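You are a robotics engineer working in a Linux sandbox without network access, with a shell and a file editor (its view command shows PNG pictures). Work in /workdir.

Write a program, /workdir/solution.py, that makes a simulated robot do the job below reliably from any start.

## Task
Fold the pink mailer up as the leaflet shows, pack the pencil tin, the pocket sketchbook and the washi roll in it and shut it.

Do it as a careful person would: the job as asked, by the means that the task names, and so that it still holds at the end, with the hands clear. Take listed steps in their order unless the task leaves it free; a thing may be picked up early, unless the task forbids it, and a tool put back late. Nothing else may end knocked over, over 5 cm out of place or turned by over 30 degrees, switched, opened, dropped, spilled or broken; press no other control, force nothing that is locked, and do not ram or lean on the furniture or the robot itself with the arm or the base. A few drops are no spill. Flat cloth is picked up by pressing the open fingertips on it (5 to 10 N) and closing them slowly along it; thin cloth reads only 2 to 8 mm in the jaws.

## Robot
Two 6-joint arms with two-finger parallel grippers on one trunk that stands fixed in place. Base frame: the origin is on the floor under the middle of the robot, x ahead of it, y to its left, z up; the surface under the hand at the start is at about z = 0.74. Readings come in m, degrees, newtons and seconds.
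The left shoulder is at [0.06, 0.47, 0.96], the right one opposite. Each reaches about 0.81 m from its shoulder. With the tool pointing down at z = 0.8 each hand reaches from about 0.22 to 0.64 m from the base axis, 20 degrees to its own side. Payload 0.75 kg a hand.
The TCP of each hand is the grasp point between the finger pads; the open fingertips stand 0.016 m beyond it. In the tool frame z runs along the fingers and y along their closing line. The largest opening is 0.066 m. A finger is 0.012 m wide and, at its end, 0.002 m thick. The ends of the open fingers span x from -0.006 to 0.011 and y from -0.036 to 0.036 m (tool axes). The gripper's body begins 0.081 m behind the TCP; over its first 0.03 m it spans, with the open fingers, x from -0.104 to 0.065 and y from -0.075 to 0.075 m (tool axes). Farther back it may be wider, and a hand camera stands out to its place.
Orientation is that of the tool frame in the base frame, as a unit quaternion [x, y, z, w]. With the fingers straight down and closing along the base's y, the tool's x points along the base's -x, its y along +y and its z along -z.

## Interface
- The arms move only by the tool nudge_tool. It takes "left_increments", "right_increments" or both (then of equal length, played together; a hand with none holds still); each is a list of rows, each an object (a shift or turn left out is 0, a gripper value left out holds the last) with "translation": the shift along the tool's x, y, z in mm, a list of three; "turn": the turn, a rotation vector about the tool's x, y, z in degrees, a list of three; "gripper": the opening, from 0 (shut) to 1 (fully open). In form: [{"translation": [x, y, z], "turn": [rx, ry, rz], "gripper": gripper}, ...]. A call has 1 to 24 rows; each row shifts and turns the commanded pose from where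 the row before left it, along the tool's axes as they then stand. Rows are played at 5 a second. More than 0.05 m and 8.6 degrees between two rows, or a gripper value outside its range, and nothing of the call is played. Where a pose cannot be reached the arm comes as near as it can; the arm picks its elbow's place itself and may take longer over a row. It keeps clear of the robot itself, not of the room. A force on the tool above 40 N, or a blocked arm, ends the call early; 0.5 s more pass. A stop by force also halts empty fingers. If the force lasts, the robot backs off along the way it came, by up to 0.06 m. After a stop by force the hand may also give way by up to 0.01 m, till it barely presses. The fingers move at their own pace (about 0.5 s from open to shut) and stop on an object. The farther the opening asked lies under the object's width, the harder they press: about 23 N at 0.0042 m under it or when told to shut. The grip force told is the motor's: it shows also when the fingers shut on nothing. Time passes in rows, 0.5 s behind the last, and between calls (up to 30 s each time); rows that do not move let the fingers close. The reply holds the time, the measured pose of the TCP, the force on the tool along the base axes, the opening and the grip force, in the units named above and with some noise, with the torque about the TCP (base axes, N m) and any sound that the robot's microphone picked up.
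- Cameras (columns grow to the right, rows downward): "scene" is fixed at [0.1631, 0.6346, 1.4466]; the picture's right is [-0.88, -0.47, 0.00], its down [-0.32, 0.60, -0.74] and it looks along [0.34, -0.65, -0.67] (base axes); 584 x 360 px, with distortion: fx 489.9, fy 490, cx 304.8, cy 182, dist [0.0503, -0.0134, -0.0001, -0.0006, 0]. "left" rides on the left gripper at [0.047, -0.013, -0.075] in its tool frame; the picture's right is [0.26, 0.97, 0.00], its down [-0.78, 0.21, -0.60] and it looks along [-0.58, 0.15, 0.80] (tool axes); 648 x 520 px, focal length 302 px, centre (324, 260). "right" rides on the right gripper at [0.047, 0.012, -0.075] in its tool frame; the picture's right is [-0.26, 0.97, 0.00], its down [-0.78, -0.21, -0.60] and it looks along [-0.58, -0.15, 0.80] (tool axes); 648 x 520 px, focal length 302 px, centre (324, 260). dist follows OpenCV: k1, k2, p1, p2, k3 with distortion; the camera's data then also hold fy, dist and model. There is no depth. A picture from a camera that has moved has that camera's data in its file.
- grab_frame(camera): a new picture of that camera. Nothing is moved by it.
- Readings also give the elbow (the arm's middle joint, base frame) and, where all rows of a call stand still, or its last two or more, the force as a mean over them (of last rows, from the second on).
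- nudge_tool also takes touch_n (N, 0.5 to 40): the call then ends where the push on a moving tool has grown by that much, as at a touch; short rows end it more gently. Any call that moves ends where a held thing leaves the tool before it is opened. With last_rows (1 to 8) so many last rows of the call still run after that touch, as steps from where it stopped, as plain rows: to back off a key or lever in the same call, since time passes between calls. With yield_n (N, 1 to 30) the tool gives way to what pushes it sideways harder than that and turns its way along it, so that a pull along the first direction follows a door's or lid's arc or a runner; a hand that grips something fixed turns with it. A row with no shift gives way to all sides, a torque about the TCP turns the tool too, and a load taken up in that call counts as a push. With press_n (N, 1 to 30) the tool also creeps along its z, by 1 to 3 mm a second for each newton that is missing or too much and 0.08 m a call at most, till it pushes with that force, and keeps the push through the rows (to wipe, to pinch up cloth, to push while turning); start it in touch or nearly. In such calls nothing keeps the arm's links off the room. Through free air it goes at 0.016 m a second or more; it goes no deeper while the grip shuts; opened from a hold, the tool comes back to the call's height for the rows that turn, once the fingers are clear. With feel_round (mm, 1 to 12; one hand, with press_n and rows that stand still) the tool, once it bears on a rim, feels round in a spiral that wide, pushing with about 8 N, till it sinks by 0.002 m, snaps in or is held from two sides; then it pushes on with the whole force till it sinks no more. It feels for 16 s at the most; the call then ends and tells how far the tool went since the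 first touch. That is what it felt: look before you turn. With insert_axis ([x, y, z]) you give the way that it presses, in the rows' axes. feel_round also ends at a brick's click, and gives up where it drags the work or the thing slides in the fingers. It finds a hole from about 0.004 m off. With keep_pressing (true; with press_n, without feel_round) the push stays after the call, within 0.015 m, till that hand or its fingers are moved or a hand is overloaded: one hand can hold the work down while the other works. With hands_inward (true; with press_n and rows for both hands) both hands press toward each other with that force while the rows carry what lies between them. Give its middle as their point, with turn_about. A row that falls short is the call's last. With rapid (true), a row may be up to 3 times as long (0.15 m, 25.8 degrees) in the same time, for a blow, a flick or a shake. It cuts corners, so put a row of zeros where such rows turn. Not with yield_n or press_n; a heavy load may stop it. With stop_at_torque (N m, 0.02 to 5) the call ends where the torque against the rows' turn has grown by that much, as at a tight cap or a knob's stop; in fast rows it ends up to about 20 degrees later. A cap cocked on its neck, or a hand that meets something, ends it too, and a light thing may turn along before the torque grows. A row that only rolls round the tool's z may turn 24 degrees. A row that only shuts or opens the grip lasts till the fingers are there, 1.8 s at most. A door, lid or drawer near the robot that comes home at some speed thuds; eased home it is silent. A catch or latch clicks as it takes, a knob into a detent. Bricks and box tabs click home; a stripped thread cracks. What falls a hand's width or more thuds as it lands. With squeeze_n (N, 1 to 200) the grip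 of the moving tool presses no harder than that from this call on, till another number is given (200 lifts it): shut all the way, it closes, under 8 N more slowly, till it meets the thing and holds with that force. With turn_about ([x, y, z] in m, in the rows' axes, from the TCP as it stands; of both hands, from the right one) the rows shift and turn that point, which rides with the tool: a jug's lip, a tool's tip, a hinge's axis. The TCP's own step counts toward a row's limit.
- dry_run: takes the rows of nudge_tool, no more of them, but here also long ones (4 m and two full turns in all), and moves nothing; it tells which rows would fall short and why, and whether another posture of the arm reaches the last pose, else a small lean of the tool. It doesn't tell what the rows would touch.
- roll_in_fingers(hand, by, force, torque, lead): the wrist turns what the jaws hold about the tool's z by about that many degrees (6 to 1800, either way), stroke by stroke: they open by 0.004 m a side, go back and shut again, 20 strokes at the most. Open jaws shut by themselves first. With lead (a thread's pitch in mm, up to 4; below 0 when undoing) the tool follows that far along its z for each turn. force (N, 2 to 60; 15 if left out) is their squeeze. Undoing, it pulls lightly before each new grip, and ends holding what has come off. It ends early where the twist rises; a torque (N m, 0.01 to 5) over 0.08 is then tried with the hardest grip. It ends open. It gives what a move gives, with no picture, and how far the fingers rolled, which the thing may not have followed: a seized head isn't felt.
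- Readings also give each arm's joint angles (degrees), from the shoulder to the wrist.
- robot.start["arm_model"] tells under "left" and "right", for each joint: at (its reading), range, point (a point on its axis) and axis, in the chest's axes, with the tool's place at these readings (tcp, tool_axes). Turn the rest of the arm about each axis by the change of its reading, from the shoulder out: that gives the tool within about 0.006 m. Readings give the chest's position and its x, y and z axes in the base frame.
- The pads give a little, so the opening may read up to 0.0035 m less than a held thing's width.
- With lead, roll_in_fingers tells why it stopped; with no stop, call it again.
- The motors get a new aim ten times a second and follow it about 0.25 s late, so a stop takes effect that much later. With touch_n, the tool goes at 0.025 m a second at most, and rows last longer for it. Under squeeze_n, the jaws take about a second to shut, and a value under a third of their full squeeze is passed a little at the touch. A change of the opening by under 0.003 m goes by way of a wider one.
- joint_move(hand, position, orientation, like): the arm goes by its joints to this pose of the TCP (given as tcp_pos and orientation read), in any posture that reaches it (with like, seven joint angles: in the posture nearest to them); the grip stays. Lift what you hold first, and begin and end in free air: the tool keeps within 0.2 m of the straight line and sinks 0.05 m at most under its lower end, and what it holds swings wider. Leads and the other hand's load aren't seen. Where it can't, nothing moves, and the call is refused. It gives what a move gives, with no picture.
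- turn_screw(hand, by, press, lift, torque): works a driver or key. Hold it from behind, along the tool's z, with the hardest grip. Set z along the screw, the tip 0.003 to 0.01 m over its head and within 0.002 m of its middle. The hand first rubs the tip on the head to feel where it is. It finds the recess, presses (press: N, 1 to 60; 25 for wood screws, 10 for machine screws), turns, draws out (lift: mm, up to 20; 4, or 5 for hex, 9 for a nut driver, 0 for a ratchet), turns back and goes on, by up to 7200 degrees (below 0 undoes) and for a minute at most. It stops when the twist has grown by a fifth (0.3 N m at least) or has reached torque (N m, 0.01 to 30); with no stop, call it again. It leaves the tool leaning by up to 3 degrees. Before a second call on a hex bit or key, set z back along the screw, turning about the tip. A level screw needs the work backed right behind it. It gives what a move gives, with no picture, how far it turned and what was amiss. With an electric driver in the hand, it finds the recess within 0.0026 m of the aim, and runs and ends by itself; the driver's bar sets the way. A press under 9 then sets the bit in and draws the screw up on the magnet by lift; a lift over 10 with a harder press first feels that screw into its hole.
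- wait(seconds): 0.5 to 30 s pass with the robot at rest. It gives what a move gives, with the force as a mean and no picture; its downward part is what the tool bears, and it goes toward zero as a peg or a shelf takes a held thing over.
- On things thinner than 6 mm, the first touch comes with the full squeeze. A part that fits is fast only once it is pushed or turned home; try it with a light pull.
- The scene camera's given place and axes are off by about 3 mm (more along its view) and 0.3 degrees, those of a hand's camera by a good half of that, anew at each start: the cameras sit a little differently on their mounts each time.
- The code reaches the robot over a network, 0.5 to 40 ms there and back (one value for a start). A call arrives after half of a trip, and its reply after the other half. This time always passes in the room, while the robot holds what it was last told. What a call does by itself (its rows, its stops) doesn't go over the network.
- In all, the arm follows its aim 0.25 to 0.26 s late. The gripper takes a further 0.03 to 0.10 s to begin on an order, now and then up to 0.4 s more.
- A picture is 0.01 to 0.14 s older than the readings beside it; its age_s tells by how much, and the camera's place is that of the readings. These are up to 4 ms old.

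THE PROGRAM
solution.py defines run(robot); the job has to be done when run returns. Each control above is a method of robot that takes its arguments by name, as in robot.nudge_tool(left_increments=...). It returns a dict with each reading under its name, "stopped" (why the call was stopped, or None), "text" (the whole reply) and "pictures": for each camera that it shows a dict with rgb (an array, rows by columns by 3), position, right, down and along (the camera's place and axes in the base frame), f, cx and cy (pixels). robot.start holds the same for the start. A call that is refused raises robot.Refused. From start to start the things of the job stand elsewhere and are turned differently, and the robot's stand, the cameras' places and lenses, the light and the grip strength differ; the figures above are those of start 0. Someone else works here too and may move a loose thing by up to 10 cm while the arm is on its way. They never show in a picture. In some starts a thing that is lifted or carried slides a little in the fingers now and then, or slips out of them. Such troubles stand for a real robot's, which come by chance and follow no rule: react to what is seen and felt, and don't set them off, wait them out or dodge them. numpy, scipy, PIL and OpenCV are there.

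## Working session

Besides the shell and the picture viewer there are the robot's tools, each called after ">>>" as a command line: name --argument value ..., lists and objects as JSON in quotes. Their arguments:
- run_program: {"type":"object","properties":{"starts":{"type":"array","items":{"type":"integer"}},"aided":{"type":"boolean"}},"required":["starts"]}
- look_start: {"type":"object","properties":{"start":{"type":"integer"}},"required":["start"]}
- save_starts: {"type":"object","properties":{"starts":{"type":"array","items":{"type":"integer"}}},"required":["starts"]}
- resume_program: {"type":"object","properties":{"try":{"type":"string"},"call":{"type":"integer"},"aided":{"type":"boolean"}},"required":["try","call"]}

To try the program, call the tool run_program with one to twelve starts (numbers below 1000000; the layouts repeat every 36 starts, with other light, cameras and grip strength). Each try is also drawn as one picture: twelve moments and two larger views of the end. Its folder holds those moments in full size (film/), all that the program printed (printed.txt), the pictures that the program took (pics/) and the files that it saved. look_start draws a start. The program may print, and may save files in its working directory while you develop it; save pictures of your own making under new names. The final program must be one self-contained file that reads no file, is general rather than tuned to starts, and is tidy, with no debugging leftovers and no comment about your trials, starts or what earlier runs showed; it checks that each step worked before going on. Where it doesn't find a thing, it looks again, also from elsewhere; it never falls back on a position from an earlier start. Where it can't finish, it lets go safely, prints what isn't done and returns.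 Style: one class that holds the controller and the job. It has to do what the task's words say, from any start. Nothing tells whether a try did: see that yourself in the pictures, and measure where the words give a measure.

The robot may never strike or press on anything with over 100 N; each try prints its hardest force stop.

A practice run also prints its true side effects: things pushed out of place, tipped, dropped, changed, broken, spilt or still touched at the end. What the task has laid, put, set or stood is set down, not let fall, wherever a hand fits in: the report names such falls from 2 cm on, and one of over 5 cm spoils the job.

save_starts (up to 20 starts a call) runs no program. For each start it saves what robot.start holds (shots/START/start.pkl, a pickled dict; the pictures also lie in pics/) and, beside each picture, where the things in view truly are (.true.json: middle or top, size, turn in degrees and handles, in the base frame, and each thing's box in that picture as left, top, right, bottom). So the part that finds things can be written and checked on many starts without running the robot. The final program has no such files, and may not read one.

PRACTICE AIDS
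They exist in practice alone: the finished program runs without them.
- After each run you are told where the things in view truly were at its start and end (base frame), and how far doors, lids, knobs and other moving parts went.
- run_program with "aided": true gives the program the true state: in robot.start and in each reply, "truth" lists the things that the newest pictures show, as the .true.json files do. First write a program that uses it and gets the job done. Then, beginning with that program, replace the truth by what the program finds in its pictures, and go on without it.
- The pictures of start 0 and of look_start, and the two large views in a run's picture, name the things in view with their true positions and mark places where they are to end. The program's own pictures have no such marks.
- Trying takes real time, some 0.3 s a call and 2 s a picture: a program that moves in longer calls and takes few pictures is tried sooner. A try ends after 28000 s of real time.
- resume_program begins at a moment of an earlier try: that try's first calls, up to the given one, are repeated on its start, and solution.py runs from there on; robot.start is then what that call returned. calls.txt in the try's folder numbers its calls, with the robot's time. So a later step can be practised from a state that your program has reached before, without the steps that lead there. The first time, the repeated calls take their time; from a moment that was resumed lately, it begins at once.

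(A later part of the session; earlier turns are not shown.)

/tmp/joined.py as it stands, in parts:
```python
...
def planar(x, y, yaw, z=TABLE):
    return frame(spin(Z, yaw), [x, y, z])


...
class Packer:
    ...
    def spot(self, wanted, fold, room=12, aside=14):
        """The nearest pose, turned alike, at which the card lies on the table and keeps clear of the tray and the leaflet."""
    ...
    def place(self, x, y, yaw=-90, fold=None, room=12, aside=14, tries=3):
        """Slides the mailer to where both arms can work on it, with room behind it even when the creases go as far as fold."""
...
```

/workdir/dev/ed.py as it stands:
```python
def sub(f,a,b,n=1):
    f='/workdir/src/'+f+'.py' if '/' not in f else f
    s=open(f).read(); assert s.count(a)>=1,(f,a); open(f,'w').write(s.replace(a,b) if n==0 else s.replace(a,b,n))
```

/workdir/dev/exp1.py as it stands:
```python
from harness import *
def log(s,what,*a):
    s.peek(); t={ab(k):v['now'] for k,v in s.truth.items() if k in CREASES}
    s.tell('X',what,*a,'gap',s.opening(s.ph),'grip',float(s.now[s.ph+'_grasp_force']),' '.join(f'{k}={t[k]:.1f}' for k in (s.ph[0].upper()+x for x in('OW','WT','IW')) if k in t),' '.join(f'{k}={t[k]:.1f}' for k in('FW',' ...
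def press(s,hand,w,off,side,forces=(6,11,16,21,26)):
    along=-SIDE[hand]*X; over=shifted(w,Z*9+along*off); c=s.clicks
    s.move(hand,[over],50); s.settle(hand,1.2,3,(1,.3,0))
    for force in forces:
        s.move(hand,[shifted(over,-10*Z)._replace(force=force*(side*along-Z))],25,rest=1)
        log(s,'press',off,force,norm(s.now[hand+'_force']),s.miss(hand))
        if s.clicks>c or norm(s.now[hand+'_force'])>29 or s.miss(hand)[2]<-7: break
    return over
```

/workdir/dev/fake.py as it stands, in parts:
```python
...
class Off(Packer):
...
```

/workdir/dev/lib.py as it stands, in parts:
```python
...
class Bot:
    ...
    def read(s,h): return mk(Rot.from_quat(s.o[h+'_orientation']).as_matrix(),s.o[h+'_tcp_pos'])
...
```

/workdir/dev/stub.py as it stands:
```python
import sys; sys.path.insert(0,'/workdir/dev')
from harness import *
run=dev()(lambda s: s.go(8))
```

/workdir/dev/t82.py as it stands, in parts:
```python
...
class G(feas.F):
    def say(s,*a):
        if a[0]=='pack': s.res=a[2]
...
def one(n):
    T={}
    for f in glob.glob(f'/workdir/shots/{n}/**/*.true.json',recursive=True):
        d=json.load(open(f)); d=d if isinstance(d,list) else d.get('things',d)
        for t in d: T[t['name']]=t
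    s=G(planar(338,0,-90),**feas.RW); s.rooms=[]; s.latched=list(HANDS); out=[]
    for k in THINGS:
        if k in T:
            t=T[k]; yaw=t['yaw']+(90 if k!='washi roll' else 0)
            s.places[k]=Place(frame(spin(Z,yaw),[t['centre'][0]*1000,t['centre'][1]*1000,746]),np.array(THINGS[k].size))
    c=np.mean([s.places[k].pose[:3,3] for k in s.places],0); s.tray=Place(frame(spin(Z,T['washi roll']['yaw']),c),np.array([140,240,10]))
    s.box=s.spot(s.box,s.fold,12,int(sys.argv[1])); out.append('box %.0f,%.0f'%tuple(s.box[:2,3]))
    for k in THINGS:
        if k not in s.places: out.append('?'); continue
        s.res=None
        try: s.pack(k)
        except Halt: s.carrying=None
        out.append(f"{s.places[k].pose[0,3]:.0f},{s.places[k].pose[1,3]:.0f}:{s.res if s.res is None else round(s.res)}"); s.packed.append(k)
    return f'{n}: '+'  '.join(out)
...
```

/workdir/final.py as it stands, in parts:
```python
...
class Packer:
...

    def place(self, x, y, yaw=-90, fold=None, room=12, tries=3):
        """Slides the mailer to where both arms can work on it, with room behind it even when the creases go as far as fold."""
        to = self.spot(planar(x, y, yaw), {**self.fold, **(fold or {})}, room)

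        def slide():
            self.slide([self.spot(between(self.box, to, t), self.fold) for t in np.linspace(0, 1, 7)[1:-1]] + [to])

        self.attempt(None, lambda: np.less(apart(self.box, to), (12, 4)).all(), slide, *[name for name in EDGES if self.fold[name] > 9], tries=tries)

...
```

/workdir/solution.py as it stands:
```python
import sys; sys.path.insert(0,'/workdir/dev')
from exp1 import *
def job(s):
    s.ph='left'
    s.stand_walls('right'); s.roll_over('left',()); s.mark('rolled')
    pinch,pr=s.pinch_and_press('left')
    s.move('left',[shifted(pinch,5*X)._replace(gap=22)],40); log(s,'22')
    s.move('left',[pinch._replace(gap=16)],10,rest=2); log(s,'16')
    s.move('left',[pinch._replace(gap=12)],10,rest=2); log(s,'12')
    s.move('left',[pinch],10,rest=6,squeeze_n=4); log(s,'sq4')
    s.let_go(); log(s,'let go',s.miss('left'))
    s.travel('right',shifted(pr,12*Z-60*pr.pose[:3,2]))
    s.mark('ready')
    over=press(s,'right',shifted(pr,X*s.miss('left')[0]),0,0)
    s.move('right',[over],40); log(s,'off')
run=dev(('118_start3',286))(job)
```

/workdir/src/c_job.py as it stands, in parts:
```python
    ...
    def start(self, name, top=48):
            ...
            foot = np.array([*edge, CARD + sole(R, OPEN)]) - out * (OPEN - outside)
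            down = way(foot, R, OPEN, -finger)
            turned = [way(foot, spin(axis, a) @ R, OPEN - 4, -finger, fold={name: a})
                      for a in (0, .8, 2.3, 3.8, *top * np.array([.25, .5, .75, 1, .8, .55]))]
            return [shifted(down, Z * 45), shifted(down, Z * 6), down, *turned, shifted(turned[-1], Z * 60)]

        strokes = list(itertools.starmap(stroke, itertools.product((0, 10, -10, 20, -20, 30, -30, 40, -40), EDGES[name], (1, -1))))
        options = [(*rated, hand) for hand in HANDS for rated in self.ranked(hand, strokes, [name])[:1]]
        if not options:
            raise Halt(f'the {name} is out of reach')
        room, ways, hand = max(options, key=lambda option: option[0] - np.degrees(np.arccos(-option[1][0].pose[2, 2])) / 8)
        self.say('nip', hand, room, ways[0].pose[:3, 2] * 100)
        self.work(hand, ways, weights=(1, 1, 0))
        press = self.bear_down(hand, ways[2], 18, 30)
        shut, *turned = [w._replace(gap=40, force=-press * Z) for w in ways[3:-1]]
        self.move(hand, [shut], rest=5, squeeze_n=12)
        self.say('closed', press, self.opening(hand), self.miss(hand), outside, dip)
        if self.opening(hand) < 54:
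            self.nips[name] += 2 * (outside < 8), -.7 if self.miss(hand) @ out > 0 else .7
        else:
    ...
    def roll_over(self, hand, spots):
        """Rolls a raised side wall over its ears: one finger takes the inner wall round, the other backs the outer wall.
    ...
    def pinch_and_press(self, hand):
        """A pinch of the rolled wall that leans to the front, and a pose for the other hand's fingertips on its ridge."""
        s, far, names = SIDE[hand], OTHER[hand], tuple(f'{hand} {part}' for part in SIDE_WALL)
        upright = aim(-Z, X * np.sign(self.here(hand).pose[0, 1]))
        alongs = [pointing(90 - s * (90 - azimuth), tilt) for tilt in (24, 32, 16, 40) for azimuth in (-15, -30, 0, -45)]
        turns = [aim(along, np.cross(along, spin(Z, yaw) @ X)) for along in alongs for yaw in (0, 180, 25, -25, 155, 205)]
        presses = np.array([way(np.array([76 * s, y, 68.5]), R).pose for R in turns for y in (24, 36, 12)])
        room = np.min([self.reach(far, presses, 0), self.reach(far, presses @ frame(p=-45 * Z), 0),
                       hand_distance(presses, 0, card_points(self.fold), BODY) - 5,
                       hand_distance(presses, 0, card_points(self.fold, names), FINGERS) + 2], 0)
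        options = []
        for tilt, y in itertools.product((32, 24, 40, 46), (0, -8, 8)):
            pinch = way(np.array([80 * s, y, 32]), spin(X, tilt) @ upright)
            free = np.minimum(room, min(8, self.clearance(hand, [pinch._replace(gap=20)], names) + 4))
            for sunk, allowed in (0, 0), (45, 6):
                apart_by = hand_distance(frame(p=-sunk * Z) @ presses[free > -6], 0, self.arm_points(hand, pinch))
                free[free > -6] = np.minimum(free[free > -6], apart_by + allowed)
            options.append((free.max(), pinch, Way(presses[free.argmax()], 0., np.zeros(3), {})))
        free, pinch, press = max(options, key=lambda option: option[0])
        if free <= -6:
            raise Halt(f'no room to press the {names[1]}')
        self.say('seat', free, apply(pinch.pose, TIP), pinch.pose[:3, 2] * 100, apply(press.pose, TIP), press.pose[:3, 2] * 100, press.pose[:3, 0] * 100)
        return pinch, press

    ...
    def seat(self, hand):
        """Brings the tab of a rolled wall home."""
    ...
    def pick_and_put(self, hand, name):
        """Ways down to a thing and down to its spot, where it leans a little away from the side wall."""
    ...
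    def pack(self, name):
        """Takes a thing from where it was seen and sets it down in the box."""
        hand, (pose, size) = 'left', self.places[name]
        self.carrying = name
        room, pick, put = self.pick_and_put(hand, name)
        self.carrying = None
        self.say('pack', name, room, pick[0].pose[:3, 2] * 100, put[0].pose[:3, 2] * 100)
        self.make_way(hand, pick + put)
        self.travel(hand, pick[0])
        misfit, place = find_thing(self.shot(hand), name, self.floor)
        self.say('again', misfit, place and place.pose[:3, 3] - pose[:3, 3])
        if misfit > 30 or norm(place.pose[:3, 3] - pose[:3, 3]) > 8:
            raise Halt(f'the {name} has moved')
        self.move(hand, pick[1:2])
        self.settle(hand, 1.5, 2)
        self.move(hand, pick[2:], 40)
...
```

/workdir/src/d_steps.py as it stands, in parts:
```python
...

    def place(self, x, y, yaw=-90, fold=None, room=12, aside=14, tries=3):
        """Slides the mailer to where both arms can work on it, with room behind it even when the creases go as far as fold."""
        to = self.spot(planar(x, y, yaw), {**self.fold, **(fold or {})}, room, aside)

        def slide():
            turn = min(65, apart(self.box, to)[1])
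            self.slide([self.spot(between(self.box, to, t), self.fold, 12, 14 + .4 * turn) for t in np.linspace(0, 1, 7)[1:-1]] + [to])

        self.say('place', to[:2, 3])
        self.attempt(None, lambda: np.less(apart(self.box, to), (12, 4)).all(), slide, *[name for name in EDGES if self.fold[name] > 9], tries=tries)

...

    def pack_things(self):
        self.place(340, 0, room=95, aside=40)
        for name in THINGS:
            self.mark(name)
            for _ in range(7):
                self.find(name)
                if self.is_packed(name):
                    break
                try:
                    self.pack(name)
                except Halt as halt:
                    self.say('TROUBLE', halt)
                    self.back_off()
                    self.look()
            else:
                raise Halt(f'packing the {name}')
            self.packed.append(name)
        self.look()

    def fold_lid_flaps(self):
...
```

```bash
cd /workdir/dev; python - <<'E'
from ed import sub
sub('c_job',"""        options = []
        for roll, tilt in itertools.product((0, 7""","""        options, self.carrying = [(-20., None, None)], name
        for roll, tilt in itertools.product((0, 7""")
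sub('c_job',"""        if not options:
            raise Halt(f'the {name} is out of reach')
        return max(options, key=lambda option: option[0])
""","""        self.carrying = None
        return max(options, key=lambda option: option[0])
""")
sub('c_job',"""        self.carrying = name
        room, pick, put = self.pick_and_put(hand, name)
        self.carrying = None
""","""        room, pick, put = self.pick_and_put(hand, name)
        if not pick:
            raise Halt(f'the {name} is out of reach')
""")
sub('d_steps',"fold=None, room=12, aside=14, tries=3):","fold=None, room=12, tries=3):")
sub('d_steps',"{**self.fold, **(fold or {})}, room, aside)","{**self.fold, **(fold or {})}, room)")
sub('d_steps',"""    def pack_things(self):
        self.place(340, 0, room=95, aside=40)
        for name in THINGS:
""","""    def packing_place(self):
        \"\"\"Where the mailer should stand for the left hand to get both at the things and into it.\"\"\"
        box, rated = self.box, []
        for x, y in (340, 0), (340, -45), (295, -30), (295, -70), (260, -70), (295, -105), (260, -110), (260, -150):
            self.box = self.spot(planar(x, y, -90), self.fold, 60)
            rated.append((min(self.pick_and_put('left', name)[0] for name in THINGS if name not in self.packed), *self.box[:2, 3]))
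            if rated[-1][0] > 1.5:
                break
        self.box = box
        self.say('packing place', np.array(rated).ravel())
        return max(rated)[1:]

    def pack_things(self):
        self.place(*self.packing_place())
        for name in THINGS:
""")
sub('d_steps',"for name in THINGS if name not in self.packed), *self.box","for name in THINGS), *self.box")
sub('d_steps',"""            else:
                raise Halt(f'packing the {name}')
            self.packed.append(name)
""","""            else:
                raise Halt(f'packing the {name}')
            self.packed.append(name)
""")
sub('d_steps',"min(self.pick_and_put('left', name)[0] for name in THINGS), *self.box[:2, 3]))","min([self.pick_and_put('left', name)[0] for name in THINGS if name not in self.packed], default=6), *self.box[:2, 3]))")
t=open('t82.py').read()
t=t.replace("s.box=s.spot(s.box,s.fold,12,int(sys.argv[1]));","t0=time.time(); s.box=planar(*s.packing_place(),-90); out.append('%.0fs'%(time.time()-t0));")
open('t82.py','w').write(t)
E
timeout 550 python t82.py
```

```text
0: 3s  box 340,0  665,287:1  511,301:6  589,294:6
1: 0s  box 340,0  477,149:4  629,170:6  552,159:6
4: 0s  box 340,-45  518,135:5  364,129:6  442,132:6
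6: 0s  box 340,0  583,158:4  429,167:4  507,162:6
8: 0s  box 335,-45  470,108:4  318,134:5  395,121:6
10: 1s  box 340,-45  520,216:5  520,62:3  520,140:6
11: 5s  box 295,-85  528,69:0  375,81:-1  452,75:4
15: 3s  box 340,-45  634,117:-5  481,137:0  559,127:6
17: 0s  box 340,-25  465,153:6  311,145:6  389,149:6
19: 0s  box 340,-50  541,110:4  387,119:6  465,114:6
21: 0s  box 340,-45  504,137:5  351,125:6  429,131:6
22: 0s  box 340,-55  458,115:4  304,115:4  382,115:6
26: 0s  box 330,-15  418,148:6  572,136:6  494,142:6
28: 0s  box 340,0  223,372:2  325,256:6  273,315:6
32: 0s  box 340,-50  459,113:4  306,128:2  383,120:6
33: 4s  box 340,-45  609,120:1  455,129:3  533,125:6
34: 0s  box 340,-50  435,126:4  281,120:4  359,123:6
17
```

```bash
cd /workdir; cp dev/stub.py solution.py; cd dev; python feas.py left,right,close "[(345,-50,-90)]"; python - <<'E'
from fake import *
import feas
s=Off(planar(345,-50,-90),**dict(feas.E,LOW=48,LWT=3,FW=88,BW=88,L=-45)); s.say=lambda *a:None
s.opening=lambda h:9.
s.roll_over('left',()); s.seat('left'); print(s.robot.calls, s.latched)
E
```

```text
['left', 'right', 'close'] ['1.3', '1.9', '1.1']
345 -50 -90 : 10,0,-2,10,10,-1 | 5,5,3 | 2,-1
112 []
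```

>>> run_program --starts '[0,1,3,4,5,7,13,14,15,19,20,22]' --aided true

```text
start 0: the program ran to its end; ended at 979 s after 611 calls; force stops 9, the hardest at 41 N; side effects: none; picture: runs/120_start0/film.png
truly, at the start (base frame, m): pink mailer middle [0.427, -0.077, 0.741], turned 24.0 degrees; pencil tin middle [0.665, 0.287, 0.754], turned -90.0 degrees; pink mailer inside top [0.425, -0.074, 0.743], turned 24.0 degrees; pocket sketchbook middle [0.511, 0.301, 0.754], turned -11.0 degrees; washi roll middle [0.589, 0.294, 0.754], turned -96.0 degrees; pink mailer left back ear middle [0.3, -0.044, 0.741], turned to 0.0 degrees (shut 90.0, open 0.0); pink mailer left outer wall middle [0.322, -0.124, 0.741], turned to -0.0 degrees (shut 90.0, open 0.0); pink mailer left wall top middle [0.29, -0.138, 0.741], turned to -0.0 degrees (shut 90.0, open 0.0); pink mailer back wall middle [0.393, -0.001, 0.741], turned to -0.0 degrees (shut 90.0, open 0.0); pink mailer left inner wall middle [0.259, -0.152, 0.741], turned to -0.0 degrees (shut 90.0, open 0.0); pink mailer left front ear middle [0.366, -0.194, 0.741], turned to -0.0 degrees (shut 90.0, open 0.0); pink mailer left lid wing middle [0.274, 0.034, 0.741], turned to 0.0 degrees (shut 90.0, open 0.0); pink mailer front wall middle [0.461, -0.153, 0.741], turned to 0.0 degrees (shut 90.0, open 0.0); pink mailer lid middle [0.36, 0.073, 0.741], turned to -0.0 degrees (shut 90.0, open 0.0); pink mailer right back ear middle [0.488, 0.039, 0.741], turned to 0.0 degrees (shut 90.0, open 0.0); pink mailer right outer wall middle [0.532, -0.031, 0.741], turned to -0.0 degrees (shut 90.0, open 0.0)
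truly, at the end (base frame, m): pink mailer middle [0.358, 0.089, 0.741], turned -99.0 degrees; pencil tin middle [0.665, 0.287, 0.754], turned -90.0 degrees; pink mailer inside top [0.362, 0.088, 0.743], turned -99.0 degrees; pocket sketchbook middle [0.511, 0.301, 0.754], turned -11.0 degrees; washi roll middle [0.589, 0.294, 0.754], turned -96.0 degrees; pink mailer right inner wall middle [0.34, -0.018, 0.825], turned to 2.9 degrees (shut 90.0, open 0.0); pink mailer right lid wing middle [0.43, -0.019, 0.84], turned to 13.9 degrees (shut 90.0, open 0.0); pink mailer left lid wing middle [0.464, 0.168, 0.835], turned to 0.2 degrees (shut 90.0, open 0.0); pink mailer right wall top middle [0.338, -0.031, 0.794], turned to 58.1 degrees (shut 90.0, open 0.0); pink mailer left wall top middle [0.371, 0.168, 0.805], turned to 82.1 degrees (shut 90.0, open 0.0); pink mailer lid middle [0.449, 0.074, 0.835], turned to -50.1 degrees (shut 90.0, open 0.0); pink mailer tuck flap middle [0.509, 0.064, 0.884], turned to 0.2 degrees (shut 90.0, open 0.0); pink mailer right outer wall middle [0.341, -0.013, 0.766], turned to 51.2 degrees (shut 90.0, open 0.0); pink mailer right back ear middle [0.374, 0.005, 0.772], turned to 89.6 degrees (shut 90.0, open 0.0); pink mailer right front ear middle [0.315, 0.014, 0.772], turned to 88.3 degrees (shut 90.0, open 0.0); pink mailer left inner wall middle [0.37, 0.164, 0.775], turned to 97.2 degrees (shut 90.0, open 0.0)
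truly, parts that move: pink mailer left back ear turns from 90 (shut) to 0 (open) degrees: 0 at the start, -14.3 to 162.5 on the way, 89.4 at the end; pink mailer left outer wall turns from 90 (shut) to 0 (open) degrees: -0 at the start, -0.2 to 90.5 on the way, 89.6 at the end; pink mailer left wall top turns from 90 (shut) to 0 (open) degrees: -0 at the start, -1.1 to 98.3 on the way, 82.1 at the end; pink mailer back wall turns from 90 (shut) to 0 (open) degrees: -0 at the start, -0.2 to 144.8 on the way, 88.4 at the end; pink mailer left inner wall turns from 90 (shut) to 0 (open) degrees: -0 at the start, -0 to 115.6 on the way, 97.2 at the end; pink mailer left front ear turns from 90 (shut) to 0 (open) degrees: -0 at the start, -5.6 to 172 on the way, 89.4 at the end; pink mailer left lid wing turns from 90 (shut) to 0 (open) degrees: 0 at the start, 0 to 0.3 on the way, 0.2 at the end; pink mailer front wall turns from 90 (shut) to 0 (open) degrees: 0 at the start, 0 to 139.4 on the way, 89 at the end

start 1: the program ran to its end; ended at 726 s after 400 calls; force stops 0; side effects: none; picture: runs/120_start1/film.png
truly, at the start (base frame, m): pink mailer middle [0.33, -0.15, 0.741], turned 0.0 degrees; pencil tin middle [0.477, 0.149, 0.754], turned 103.0 degrees; pink mailer inside top [0.33, -0.146, 0.743], turned 0.0 degrees; pocket sketchbook middle [0.629, 0.17, 0.754], turned -178.0 degrees; washi roll middle [0.552, 0.159, 0.754], turned 98.0 degrees; pink mailer back wall middle [0.33, -0.067, 0.741], turned to -0.0 degrees (shut 90.0, open 0.0); pink mailer front wall middle [0.33, -0.233, 0.741], turned to 0.0 degrees (shut 90.0, open 0.0); pink mailer tuck flap middle [0.33, 0.092, 0.741], turned to -0.0 degrees (shut 90.0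, open 0.0); pink mailer left outer wall middle [0.215, -0.15, 0.741], turned to -0.0 degrees (shut 90.0, open 0.0); pink mailer left back ear middle [0.227, -0.068, 0.741], turned to 0.0 degrees (shut 90.0, open 0.0); pink mailer right outer wall middle [0.445, -0.15, 0.741], turned to -0.0 degrees (shut 90.0, open 0.0); pink mailer right back ear middle [0.433, -0.068, 0.741], turned to 0.0 degrees (shut 90.0, open 0.0); pink mailer left front ear middle [0.227, -0.232, 0.741], turned to -0.0 degrees (shut 90.0, open 0.0); pink mailer right front ear middle [0.433, -0.232, 0.741], turned to -0.0 degrees (shut 90.0, open 0.0); pink mailer lid middle [0.33, 0.014, 0.741], turned to -0.0 degrees (shut 90.0, open 0.0); pink mailer right wall top middle [0.48, -0.15, 0.741], turned to -0.0 degrees (shut 90.0, open 0.0)
truly, at the end (base frame, m): pink mailer middle [0.453, -0.093, 0.741], turned -58.0 degrees; pencil tin middle [0.477, 0.149, 0.754], turned 103.0 degrees; pink mailer inside top [0.456, -0.091, 0.743], turned -58.0 degrees; pocket sketchbook middle [0.629, 0.17, 0.754], turned -178.0 degrees; pink mailer left lid wing middle [0.49, 0.042, 0.842], turned to 0.8 degrees (shut 90.0, open 0.0); pink mailer right lid wing middle [0.584, -0.122, 0.846], turned to 20.8 degrees (shut 90.0, open 0.0); pink mailer tuck flap middle [0.57, -0.02, 0.911], turned to 0.1 degrees (shut 90.0, open 0.0); pink mailer right front ear middle [0.449, -0.216, 0.766], turned to -1.0 degrees (shut 90.0, open 0.0); pink mailer left front ear middle [0.347, -0.04, 0.771], turned to 19.3 degrees (shut 90.0, open 0.0); pink mailer lid middle [0.54, -0.038, 0.842], turned to 0.4 degrees (shut 90.0, open 0.0); pink mailer left back ear middle [0.455, 0.029, 0.768], turned to -2.6 degrees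 (shut 90.0, open 0.0); pink mailer left inner wall middle [0.357, 0.061, 0.753], turned to 19.7 degrees (shut 90.0, open 0.0); pink mailer left outer wall middle [0.392, 0.005, 0.742], turned to 0.3 degrees (shut 90.0, open 0.0); pink mailer left wall top middle [0.373, 0.034, 0.742], turned to 1.2 degrees (shut 90.0, open 0.0); pink mailer right inner wall middle [0.549, -0.247, 0.753], turned to 18.3 degrees (shut 90.0, open 0.0); pink mailer right outer wall middle [0.514, -0.19, 0.742], turned to 0.8 degrees (shut 90.0, open 0.0)
truly, parts that move: pink mailer back wall turns from 90 (shut) to 0 (open) degrees: -0 at the start, -0.4 to 144.8 on the way, 62.7 at the end; pink mailer front wall turns from 90 (shut) to 0 (open) degrees: 0 at the start, 0 to 97.8 on the way, 56.5 at the end; pink mailer tuck flap turns from 90 (shut) to 0 (open) degrees: -0 at the start, -0 to 0.3 on the way, 0.1 at the end; pink mailer left outer wall turns from 90 (shut) to 0 (open) degrees: -0 at the start, -0.2 to 2.9 on the way, 0.3 at the end; pink mailer left back ear turns from 90 (shut) to 0 (open) degrees: 0 at the start, -14.7 to 1.4 on the way, -2.6 at the end; pink mailer right outer wall turns from 90 (shut) to 0 (open) degrees: -0 at the start, -0.7 to 5.3 on the way, 0.8 at the end; pink mailer right back ear turns from 90 (shut) to 0 (open) degrees: 0 at the start, -14.2 to 1.3 on the way, -4.1 at the end; pink mailer left front ear turns from 90 (shut) to 0 (open) degrees: -0 at the start, -0 to 27.8 on the way, 19.3 at the end

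start 3: the program ran to its end; ended at 1174 s after 698 calls; force stops 0; side effects: none; picture: runs/120_start3/film.png
truly, at the start (base frame, m): pink mailer middle [0.305, -0.163, 0.741], turned -70.0 degrees; pencil tin middle [0.482, 0.173, 0.754], turned -85.0 degrees; pink mailer inside top [0.309, -0.162, 0.743], turned -70.0 degrees; pocket sketchbook middle [0.328, 0.174, 0.754], turned -6.0 degrees; washi roll middle [0.406, 0.174, 0.754], turned -90.0 degrees; pink mailer back wall middle [0.384, -0.135, 0.741], turned to -0.0 degrees (shut 90.0, open 0.0); order board middle [0.406, 0.174, 0.745], turned -90.0 degrees; pink mailer left outer wall middle [0.267, -0.055, 0.741], turned to -0.0 degrees (shut 90.0, open 0.0); pink mailer left back ear middle [0.348, -0.039, 0.741], turned to 0.0 degrees (shut 90.0, open 0.0); pink mailer front wall middle [0.227, -0.191, 0.741], turned to 0.0 degrees (shut 90.0, open 0.0); pink mailer right back ear middle [0.417, -0.232, 0.741], turned to 0.0 degrees (shut 90.0, open 0.0); pink mailer right outer wall middle [0.344, -0.271, 0.741], turned to -0.0 degrees (shut 90.0, open 0.0); pink mailer left wall top middle [0.255, -0.022, 0.741], turned to -0.0 degrees (shut 90.0, open 0.0); pink mailer left front ear middle [0.194, -0.094, 0.741], turned to -0.0 degrees (shut 90.0, open 0.0); pink mailer lid middle [0.46, -0.108, 0.741], turned to -0.0 degrees (shut 90.0, open 0.0); pink mailer left lid wing middle [0.428, -0.018, 0.741], turned to 0.0 degrees (shut 90.0, open 0.0)
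truly, at the end (base frame, m): pink mailer middle [0.348, -0.004, 0.741], turned -95.0 degrees; order board middle [0.406, 0.174, 0.745], turned -90.0 degrees; pink mailer right wall top middle [0.341, -0.084, 0.805], turned to 79.1 degrees (shut 90.0, open 0.0); pink mailer left wall top middle [0.355, 0.076, 0.805], turned to 79.4 degrees (shut 90.0, open 0.0); pink mailer right outer wall middle [0.341, -0.087, 0.773], turned to 89.6 degrees (shut 90.0, open 0.0); pink mailer right inner wall middle [0.342, -0.08, 0.775], turned to 100.1 degrees (shut 90.0, open 0.0); pink mailer right front ear middle [0.312, -0.081, 0.772], turned to 89.5 degrees (shut 90.0, open 0.0); pink mailer left outer wall middle [0.355, 0.079, 0.773], turned to 89.6 degrees (shut 90.0, open 0.0); pink mailer left front ear middle [0.326, 0.078, 0.772], turned to 89.5 degrees (shut 90.0, open 0.0); pink mailer right lid wing middle [0.345, -0.07, 0.781], turned to 103.2 degrees (shut 90.0, open 0.0); pink mailer left inner wall middle [0.355, 0.072, 0.775], turned to 99.8 degrees (shut 90.0, open 0.0); pink mailer left lid wing middle [0.356, 0.064, 0.781], turned to 99.8 degrees (shut 90.0, open 0.0); pink mailer lid middle [0.35, -0.004, 0.803], turned to 91.1 degrees (shut 90.0, open 0.0); pink mailer tuck flap middle [0.3, 0.0, 0.775], turned to 88.4 degrees (shut 90.0, open 0.0); pink mailer back wall middle [0.4, -0.008, 0.773], turned to 90.1 degrees (shut 90.0, open 0.0); pink mailer front wall middle [0.296, 0.001, 0.773], turned to 89.2 degrees (shut 90.0, open 0.0)
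truly, parts that move: pink mailer back wall turns from 90 (shut) to 0 (open) degrees: -0 at the start, -0.2 to 144.6 on the way, 90.1 at the end; pink mailer left outer wall turns from 90 (shut) to 0 (open) degrees: -0 at the start, -0.2 to 90.4 on the way, 89.6 at the end; pink mailer left back ear turns from 90 (shut) to 0 (open) degrees: 0 at the start, -14.3 to 164.7 on the way, 89.5 at the end; pink mailer front wall turns from 90 (shut) to 0 (open) degrees: 0 at the start, -0.4 to 140.7 on the way, 89.2 at the end; pink mailer right back ear turns from 90 (shut) to 0 (open) degrees: 0 at the start, -13.8 to 171.9 on the way, 89.4 at the end; pink mailer right outer wall turns from 90 (shut) to 0 (open) degrees: -0 at the start, -0.3 to 90.4 on the way, 89.6 at the end; pink mailer left wall top turns from 90 (shut) to 0 (open) degrees: -0 at the start, -1.3 to 80.2 on the way, 79.4 at the end; pink mailer left front ear turns from 90 (shut) to 0 (open) degrees: -0 at the start, -7.3 to 172 on the way, 89.5 at the end

start 4: the program ran to its end; ended at 991 s after 568 calls; force stops 0; side effects: none; picture: runs/120_start4/film.png
truly, at the start (base frame, m): pink mailer middle [0.36, -0.175, 0.741], turned -110.0 degrees; pencil tin middle [0.518, 0.135, 0.754], turned -82.0 degrees; pink mailer inside top [0.364, -0.177, 0.743], turned -110.0 degrees; pocket sketchbook middle [0.364, 0.129, 0.754], turned -3.0 degrees; washi roll middle [0.442, 0.132, 0.754], turned -87.0 degrees; order board middle [0.442, 0.132, 0.745], turned -87.0 degrees; pink mailer left inner wall middle [0.421, -0.002, 0.741], turned to -0.0 degrees (shut 90.0, open 0.0); pink mailer back wall middle [0.438, -0.203, 0.741], turned to -0.0 degrees (shut 90.0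, open 0.0); pink mailer front wall middle [0.282, -0.148, 0.741], turned to 0.0 degrees (shut 90.0, open 0.0); pink mailer left front ear middle [0.317, -0.051, 0.741], turned to -0.0 degrees (shut 90.0, open 0.0); pink mailer left wall top middle [0.41, -0.034, 0.741], turned to -0.0 degrees (shut 90.0, open 0.0); pink mailer right outer wall middle [0.321, -0.284, 0.741], turned to -0.0 degrees (shut 90.0, open 0.0); pink mailer right back ear middle [0.402, -0.299, 0.741], turned to 0.0 degrees (shut 90.0, open 0.0); pink mailer left outer wall middle [0.398, -0.067, 0.741], turned to -0.0 degrees (shut 90.0, open 0.0); pink mailer left back ear middle [0.471, -0.106, 0.741], turned to 0.0 degrees (shut 90.0, open 0.0); pink mailer right front ear middle [0.249, -0.245, 0.741], turned to -0.0 degrees (shut 90.0, open 0.0)
truly, at the end (base frame, m): pink mailer inside top [0.343, -0.041, 0.743], turned -92.0 degrees; pink mailer right wall top middle [0.336, -0.121, 0.805], turned to 80.4 degrees (shut 90.0, open 0.0); pink mailer right outer wall middle [0.336, -0.124, 0.773], turned to 89.6 degrees (shut 90.0, open 0.0); pink mailer right inner wall middle [0.336, -0.117, 0.775], turned to 98.8 degrees (shut 90.0, open 0.0); pink mailer right lid wing middle [0.339, -0.107, 0.78], turned to 103.1 degrees (shut 90.0, open 0.0); order board middle [0.442, 0.132, 0.745], turned -87.0 degrees; pink mailer left wall top middle [0.343, 0.04, 0.805], turned to 80.2 degrees (shut 90.0, open 0.0); pink mailer lid middle [0.341, -0.04, 0.802], turned to 92.3 degrees (shut 90.0, open 0.0); pink mailer left outer wall middle [0.343, 0.043, 0.773], turned to 89.6 degrees (shut 90.0, open 0.0); pink mailer left inner wall middle [0.342, 0.036, 0.775], turned to 99.1 degrees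 (shut 90.0, open 0.0); pink mailer back wall middle [0.391, -0.043, 0.773], turned to 90.0 degrees (shut 90.0, open 0.0); pink mailer tuck flap middle [0.291, -0.038, 0.773], turned to 87.1 degrees (shut 90.0, open 0.0); pink mailer left lid wing middle [0.345, 0.028, 0.78], turned to 99.8 degrees (shut 90.0, open 0.0); pink mailer front wall middle [0.287, -0.038, 0.773], turned to 89.2 degrees (shut 90.0, open 0.0)
truly, parts that move: pink mailer left inner wall turns from 90 (shut) to 0 (open) degrees: -0 at the start, -0 to 111.2 on the way, 99.1 at the end; pink mailer back wall turns from 90 (shut) to 0 (open) degrees: -0 at the start, -0.1 to 144.2 on the way, 90 at the end; pink mailer front wall turns from 90 (shut) to 0 (open) degrees: 0 at the start, 0 to 140.2 on the way, 89.2 at the end; pink mailer left front ear turns from 90 (shut) to 0 (open) degrees: -0 at the start, -6.7 to 170 on the way, 89.5 at the end; pink mailer left wall top turns from 90 (shut) to 0 (open) degrees: -0 at the start, -1.2 to 92.8 on the way, 80.2 at the end; pink mailer right outer wall turns from 90 (shut) to 0 (open) degrees: -0 at the start, -0.2 to 90.4 on the way, 89.6 at the end; pink mailer right back ear turns from 90 (shut) to 0 (open) degrees: 0 at the start, -13.2 to 172 on the way, 89.4 at the end; pink mailer left outer wall turns from 90 (shut) to 0 (open) degrees: -0 at the start, -0.2 to 90 on the way, 89.6 at the end

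start 5: the program ran to its end; ended at 1081 s after 642 calls; force stops 0; side effects: none; picture: runs/120_start5/film.png
truly, at the start (base frame, m): pink mailer middle [0.38, -0.073, 0.741], turned -27.0 degrees; pencil tin middle [0.374, 0.299, 0.754], turned 90.0 degrees; pink mailer inside top [0.382, -0.07, 0.743], turned -27.0 degrees; pocket sketchbook middle [0.527, 0.285, 0.754], turned 169.0 degrees; washi roll middle [0.45, 0.292, 0.754], turned 85.0 degrees; pink mailer left lid wing middle [0.37, 0.116, 0.741], turned to 0.0 degrees (shut 90.0, open 0.0); order board middle [0.45, 0.292, 0.745], turned 85.0 degrees; pink mailer tuck flap middle [0.489, 0.143, 0.741], turned to -0.0 degrees (shut 90.0, open 0.0); pink mailer left back ear middle [0.326, 0.046, 0.741], turned to 0.0 degrees (shut 90.0, open 0.0); pink mailer lid middle [0.454, 0.073, 0.741], turned to -0.0 degrees (shut 90.0, open 0.0); pink mailer back wall middle [0.418, 0.001, 0.741], turned to -0.0 degrees (shut 90.0, open 0.0); pink mailer left outer wall middle [0.278, -0.021, 0.741], turned to -0.0 degrees (shut 90.0, open 0.0); pink mailer left front ear middle [0.252, -0.1, 0.741], turned to -0.0 degrees (shut 90.0, open 0.0); pink mailer left wall top middle [0.247, -0.006, 0.741], turned to -0.0 degrees (shut 90.0, open 0.0); pink mailer left inner wall middle [0.216, 0.01, 0.741], turned to -0.0 degrees (shut 90.0, open 0.0); pink mailer front wall middle [0.343, -0.147, 0.741], turned to 0.0 degrees (shut 90.0, open 0.0)
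truly, at the end (base frame, m): pink mailer middle [0.349, 0.001, 0.741], turned -94.0 degrees; order board middle [0.45, 0.292, 0.745], turned 85.0 degrees; pink mailer left wall top middle [0.355, 0.081, 0.805], turned to 80.9 degrees (shut 90.0, open 0.0); pink mailer right wall top middle [0.343, -0.078, 0.805], turned to 79.3 degrees (shut 90.0, open 0.0); pink mailer left outer wall middle [0.355, 0.085, 0.773], turned to 89.6 degrees (shut 90.0, open 0.0); pink mailer right outer wall middle [0.343, -0.082, 0.773], turned to 89.6 degrees (shut 90.0, open 0.0); pink mailer left front ear middle [0.326, 0.084, 0.772], turned to 89.4 degrees (shut 90.0, open 0.0); pink mailer left inner wall middle [0.355, 0.078, 0.775], turned to 98.4 degrees (shut 90.0, open 0.0); pink mailer right inner wall middle [0.343, -0.075, 0.775], turned to 99.9 degrees (shut 90.0, open 0.0); pink mailer right front ear middle [0.314, -0.076, 0.772], turned to 89.5 degrees (shut 90.0, open 0.0); pink mailer left lid wing middle [0.356, 0.069, 0.78], turned to 99.9 degrees (shut 90.0, open 0.0); pink mailer right lid wing middle [0.347, -0.065, 0.78], turned to 103.1 degrees (shut 90.0, open 0.0); pink mailer lid middle [0.351, 0.001, 0.803], turned to 91.9 degrees (shut 90.0, open 0.0); pink mailer tuck flap middle [0.301, 0.005, 0.773], turned to 87.6 degrees (shut 90.0, open 0.0); pink mailer front wall middle [0.297, 0.005, 0.773], turned to 89.2 degrees (shut 90.0, open 0.0); pink mailer back wall middle [0.4, -0.002, 0.773], turned to 90.0 degrees (shut 90.0, open 0.0)
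truly, parts that move: pink mailer left lid wing turns from 90 (shut) to 0 (open) degrees: 0 at the start, 0 to 172 on the way, 99.9 at the end; pink mailer tuck flap turns from 90 (shut) to 0 (open) degrees: -0 at the start, -1 to 137.4 on the way, 87.6 at the end; pink mailer left back ear turns from 90 (shut) to 0 (open) degrees: 0 at the start, -13.6 to 161.1 on the way, 89.5 at the end; pink mailer lid turns from 90 (shut) to 0 (open) degrees: -0 at the start, -98.5 to 91.9 on the way, 91.9 at the end; pink mailer back wall turns from 90 (shut) to 0 (open) degrees: -0 at the start, -0.4 to 144.3 on the way, 90 at the end; pink mailer left outer wall turns from 90 (shut) to 0 (open) degrees: -0 at the start, -0.2 to 90 on the way, 89.6 at the end; pink mailer left front ear turns from 90 (shut) to 0 (open) degrees: -0 at the start, -6.6 to 170.4 on the way, 89.4 at the end; pink mailer left wall top turns from 90 (shut) to 0 (open) degrees: -0 at the start, -1.1 to 98.2 on the way, 80.9 at the end

start 7: the program ran to its end; ended at 829 s after 541 calls; force stops 0; side effects: none; picture: runs/120_start7/film.png
truly, at the start (base frame, m): pink mailer middle [0.356, -0.08, 0.741], turned -108.0 degrees; pencil tin middle [0.502, 0.269, 0.754], turned -90.0 degrees; pink mailer inside top [0.36, -0.081, 0.743], turned -108.0 degrees; pocket sketchbook middle [0.349, 0.282, 0.754], turned -11.0 degrees; washi roll middle [0.427, 0.276, 0.754], turned -95.0 degrees; pink mailer front wall middle [0.278, -0.054, 0.741], turned to 0.0 degrees (shut 90.0, open 0.0); pink mailer left outer wall middle [0.392, 0.03, 0.741], turned to -0.0 degrees (shut 90.0, open 0.0); pink mailer left front ear middle [0.31, 0.043, 0.741], turned to -0.0 degrees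 (shut 90.0, open 0.0); pink mailer back wall middle [0.435, -0.105, 0.741], turned to -0.0 degrees (shut 90.0, open 0.0); pink mailer left wall top middle [0.402, 0.063, 0.741], turned to -0.0 degrees (shut 90.0, open 0.0); pink mailer left back ear middle [0.465, -0.007, 0.741], turned to 0.0 degrees (shut 90.0, open 0.0); pink mailer right front ear middle [0.247, -0.152, 0.741], turned to -0.0 degrees (shut 90.0, open 0.0); pink mailer right outer wall middle [0.321, -0.189, 0.741], turned to -0.0 degrees (shut 90.0, open 0.0); pink mailer left inner wall middle [0.413, 0.095, 0.741], turned to -0.0 degrees (shut 90.0, open 0.0); pink mailer right back ear middle [0.402, -0.202, 0.741], turned to 0.0 degrees (shut 90.0, open 0.0); pink mailer right wall top middle [0.31, -0.222, 0.741], turned to -0.0 degrees (shut 90.0, open 0.0)
truly, at the end (base frame, m): pink mailer middle [0.292, -0.021, 0.769], turned -115.0 degrees; pencil tin middle [0.502, 0.269, 0.754], turned -90.0 degrees; pink mailer inside top [0.296, -0.023, 0.768], turned -115.0 degrees; pocket sketchbook middle [0.349, 0.282, 0.754], turned -11.0 degrees; washi roll middle [0.427, 0.276, 0.754], turned -95.0 degrees; pink mailer right front ear middle [0.243, -0.087, 0.823], turned to 88.8 degrees (shut 90.0, open 0.0); pink mailer front wall middle [0.258, -0.004, 0.828], turned to 67.2 degrees (shut 90.0, open 0.0); pink mailer right lid wing middle [0.384, -0.168, 0.772], turned to 17.4 degrees (shut 90.0, open 0.0); pink mailer right outer wall middle [0.243, -0.125, 0.77], turned to 0.4 degrees (shut 90.0, open 0.0); pink mailer lid middle [0.423, -0.082, 0.765], turned to -45.8 degrees (shut 90.0, open 0.0); pink mailer left front ear middle [0.312, 0.06, 0.822], turned to 85.7 degrees (shut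 90.0, open 0.0); pink mailer right back ear middle [0.308, -0.118, 0.777], turned to 87.8 degrees (shut 90.0, open 0.0); pink mailer right wall top middle [0.228, -0.157, 0.77], turned to 1.1 degrees (shut 90.0, open 0.0); pink mailer right inner wall middle [0.22, -0.188, 0.78], turned to 18.9 degrees (shut 90.0, open 0.0); pink mailer tuck flap middle [0.491, -0.115, 0.748], turned to 0.3 degrees (shut 90.0, open 0.0); pink mailer left inner wall middle [0.363, 0.049, 0.824], turned to 70.2 degrees (shut 90.0, open 0.0)
truly, parts that move: pink mailer front wall turns from 90 (shut) to 0 (open) degrees: 0 at the start, 0 to 129.9 on the way, 67.2 at the end; pink mailer left outer wall turns from 90 (shut) to 0 (open) degrees: -0 at the start, -0.7 to 90.4 on the way, 51.4 at the end; pink mailer left front ear turns from 90 (shut) to 0 (open) degrees: -0 at the start, -0 to 169.5 on the way, 85.7 at the end; pink mailer back wall turns from 90 (shut) to 0 (open) degrees: -0 at the start, -0.1 to 144 on the way, 65.6 at the end; pink mailer left wall top turns from 90 (shut) to 0 (open) degrees: -0 at the start, -3.9 to 80.5 on the way, 41.7 at the end; pink mailer left back ear turns from 90 (shut) to 0 (open) degrees: 0 at the start, -13.1 to 162.4 on the way, 83.3 at the end; pink mailer right front ear turns from 90 (shut) to 0 (open) degrees: -0 at the start, -0 to 171.1 on the way, 88.8 at the end; pink mailer right outer wall turns from 90 (shut) to 0 (open) degrees: -0 at the start, -0.1 to 3.5 on the way, 0.4 at the end

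start 13: the program ran to its end; ended at 1057 s after 603 calls; force stops 0; side effects: none; picture: runs/120_start13/film.png
truly, at the start (base frame, m): pink mailer middle [0.396, -0.133, 0.741], turned -8.0 degrees; pencil tin middle [0.355, 0.244, 0.754], turned 93.0 degrees; pink mailer inside top [0.397, -0.129, 0.743], turned -8.0 degrees; pocket sketchbook middle [0.509, 0.24, 0.754], turned 172.0 degrees; washi roll middle [0.431, 0.242, 0.754], turned 88.0 degrees; pink mailer left outer wall middle [0.282, -0.116, 0.741], turned to -0.0 degrees (shut 90.0, open 0.0); pink mailer left back ear middle [0.307, -0.037, 0.741], turned to 0.0 degrees (shut 90.0, open 0.0); pink mailer left wall top middle [0.248, -0.111, 0.741], turned to -0.0 degrees (shut 90.0, open 0.0); pink mailer back wall middle [0.408, -0.05, 0.741], turned to -0.0 degrees (shut 90.0, open 0.0); pink mailer left front ear middle [0.283, -0.198, 0.741], turned to -0.0 degrees (shut 90.0, open 0.0); pink mailer front wall middle [0.384, -0.214, 0.741], turned to 0.0 degrees (shut 90.0, open 0.0); pink mailer left inner wall middle [0.214, -0.106, 0.741], turned to -0.0 degrees (shut 90.0, open 0.0); order board middle [0.431, 0.242, 0.745], turned 88.0 degrees; pink mailer left lid wing middle [0.326, 0.044, 0.741], turned to 0.0 degrees (shut 90.0, open 0.0); pink mailer lid middle [0.42, 0.03, 0.741], turned to -0.0 degrees (shut 90.0, open 0.0); pink mailer right outer wall middle [0.51, -0.15, 0.741], turned to -0.0 degrees (shut 90.0, open 0.0)
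truly, at the end (base frame, m): order board middle [0.431, 0.242, 0.745], turned 88.0 degrees; pink mailer right wall top middle [0.335, -0.088, 0.805], turned to 76.7 degrees (shut 90.0, open 0.0); pink mailer left wall top middle [0.341, 0.072, 0.805], turned to 80.8 degrees (shut 90.0, open 0.0); pink mailer right outer wall middle [0.334, -0.092, 0.773], turned to 89.7 degrees (shut 90.0, open 0.0); pink mailer right inner wall middle [0.335, -0.085, 0.775], turned to 102.5 degrees (shut 90.0, open 0.0); pink mailer right lid wing middle [0.336, -0.081, 0.779], turned to 89.2 degrees (shut 90.0, open 0.0); pink mailer left outer wall middle [0.342, 0.075, 0.773], turned to 89.6 degrees (shut 90.0, open 0.0); pink mailer left front ear middle [0.312, 0.073, 0.772], turned to 89.4 degrees (shut 90.0, open 0.0); pink mailer left inner wall middle [0.341, 0.068, 0.775], turned to 98.5 degrees (shut 90.0, open 0.0); pink mailer left lid wing middle [0.342, 0.06, 0.779], turned to 99.8 degrees (shut 90.0, open 0.0); pink mailer lid middle [0.338, -0.008, 0.802], turned to 91.4 degrees (shut 90.0, open 0.0); pink mailer back wall middle [0.389, -0.01, 0.773], turned to 91.2 degrees (shut 90.0, open 0.0); pink mailer front wall middle [0.286, -0.006, 0.773], turned to 89.2 degrees (shut 90.0, open 0.0); pink mailer tuck flap middle [0.289, -0.006, 0.772], turned to 88.2 degrees (shut 90.0, open 0.0)
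truly, parts that move: pink mailer left outer wall turns from 90 (shut) to 0 (open) degrees: -0 at the start, -0.2 to 90.2 on the way, 89.6 at the end; pink mailer left back ear turns from 90 (shut) to 0 (open) degrees: 0 at the start, -14 to 161.7 on the way, 89.5 at the end; pink mailer left wall top turns from 90 (shut) to 0 (open) degrees: -0 at the start, -1 to 98 on the way, 80.8 at the end; pink mailer back wall turns from 90 (shut) to 0 (open) degrees: -0 at the start, -0.2 to 144.5 on the way, 91.2 at the end; pink mailer left front ear turns from 90 (shut) to 0 (open) degrees: -0 at the start, -5.8 to 168.7 on the way, 89.4 at the end; pink mailer front wall turns from 90 (shut) to 0 (open) degrees: 0 at the start, 0 to 139.5 on the way, 89.2 at the end; pink mailer left inner wall turns from 90 (shut) to 0 (open) degrees: -0 at the start, -0 to 111.3 on the way, 98.5 at the end; pink mailer left lid wing turns from 90 (shut) to 0 (open) degrees: 0 at the start, 0 to 172 on the way, 99.8 at the end

start 14: the program ran to its end; ended at 1019 s after 636 calls; force stops 1, the hardest at 40 N; side effects: none; picture: runs/120_start14/film.png
truly, at the start (base frame, m): pink mailer middle [0.25, 0.024, 0.741], turned -96.0 degrees; pencil tin middle [0.542, 0.284, 0.754], turned -79.0 degrees; pink mailer inside top [0.254, 0.024, 0.743], turned -96.0 degrees; pocket sketchbook middle [0.389, 0.269, 0.754], turned 0.0 degrees; washi roll middle [0.467, 0.276, 0.754], turned -84.0 degrees; pink mailer back wall middle [0.333, 0.016, 0.741], turned to -0.0 degrees (shut 90.0, open 0.0); pink mailer right back ear middle [0.321, -0.086, 0.741], turned to 0.0 degrees (shut 90.0, open 0.0); pink mailer left back ear middle [0.341, 0.118, 0.741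], turned to 0.0 degrees (shut 90.0, open 0.0); pink mailer front wall middle [0.168, 0.032, 0.741], turned to 0.0 degrees (shut 90.0, open 0.0); pink mailer right outer wall middle [0.239, -0.09, 0.741], turned to -0.0 degrees (shut 90.0, open 0.0); pink mailer left outer wall middle [0.261, 0.138, 0.741], turned to -0.0 degrees (shut 90.0, open 0.0); pink mailer lid middle [0.414, 0.008, 0.741], turned to -0.0 degrees (shut 90.0, open 0.0); pink mailer right wall top middle [0.235, -0.125, 0.741], turned to -0.0 degrees (shut 90.0, open 0.0); pink mailer left wall top middle [0.265, 0.173, 0.741], turned to -0.0 degrees (shut 90.0, open 0.0); pink mailer right front ear middle [0.159, -0.07, 0.741], turned to -0.0 degrees (shut 90.0, open 0.0); pink mailer left front ear middle [0.179, 0.134, 0.741], turned to -0.0 degrees (shut 90.0, open 0.0)
truly, at the end (base frame, m): pink mailer middle [0.264, -0.006, 0.771], turned -109.0 degrees; pencil tin middle [0.542, 0.284, 0.754], turned -79.0 degrees; pocket sketchbook middle [0.389, 0.269, 0.754], turned 0.0 degrees; washi roll middle [0.467, 0.276, 0.754], turned -84.0 degrees; pink mailer front wall middle [0.234, 0.005, 0.83], turned to 74.2 degrees (shut 90.0, open 0.0); pink mailer right front ear middle [0.228, -0.078, 0.822], turned to 88.3 degrees (shut 90.0, open 0.0); pink mailer left front ear middle [0.281, 0.075, 0.822], turned to 85.4 degrees (shut 90.0, open 0.0); pink mailer right outer wall middle [0.227, -0.114, 0.772], turned to 1.1 degrees (shut 90.0, open 0.0); pink mailer left inner wall middle [0.331, 0.07, 0.825], turned to 69.5 degrees (shut 90.0, open 0.0); pink mailer right wall top middle [0.216, -0.147, 0.773], turned to -0.1 degrees (shut 90.0, open 0.0); pink mailer right back ear middle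 [0.29, -0.099, 0.777], turned to 89.5 degrees (shut 90.0, open 0.0); pink mailer left outer wall middle [0.311, 0.087, 0.791], turned to 51.8 degrees (shut 90.0, open 0.0); pink mailer left wall top middle [0.333, 0.1, 0.814], turned to 40.2 degrees (shut 90.0, open 0.0); pink mailer right inner wall middle [0.213, -0.179, 0.784], turned to 23.8 degrees (shut 90.0, open 0.0); pink mailer back wall middle [0.329, -0.028, 0.759], turned to 68.3 degrees (shut 90.0, open 0.0); pink mailer left back ear middle [0.343, 0.055, 0.776], turned to 81.3 degrees (shut 90.0, open 0.0)
truly, parts that move: pink mailer back wall turns from 90 (shut) to 0 (open) degrees: -0 at the start, -0.2 to 144.7 on the way, 68.3 at the end; pink mailer right back ear turns from 90 (shut) to 0 (open) degrees: 0 at the start, -14.2 to 172 on the way, 89.5 at the end; pink mailer left back ear turns from 90 (shut) to 0 (open) degrees: 0 at the start, -14.7 to 156.1 on the way, 81.3 at the end; pink mailer front wall turns from 90 (shut) to 0 (open) degrees: 0 at the start, 0 to 141.5 on the way, 74.2 at the end; pink mailer right outer wall turns from 90 (shut) to 0 (open) degrees: -0 at the start, -0.3 to 3.8 on the way, 1.1 at the end; pink mailer left outer wall turns from 90 (shut) to 0 (open) degrees: -0 at the start, -0.2 to 90.3 on the way, 51.8 at the end; pink mailer lid turns from 90 (shut) to 0 (open) degrees: -0 at the start, -96.5 to 26.6 on the way, -45.6 at the end; pink mailer right wall top turns from 90 (shut) to 0 (open) degrees: -0 at the start, -0.9 to 4.1 on the way, -0.1 at the end

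start 15: the program ran to its end; ended at 1006 s after 675 calls; force stops 0; side effects: none; picture: runs/120_start15/film.png
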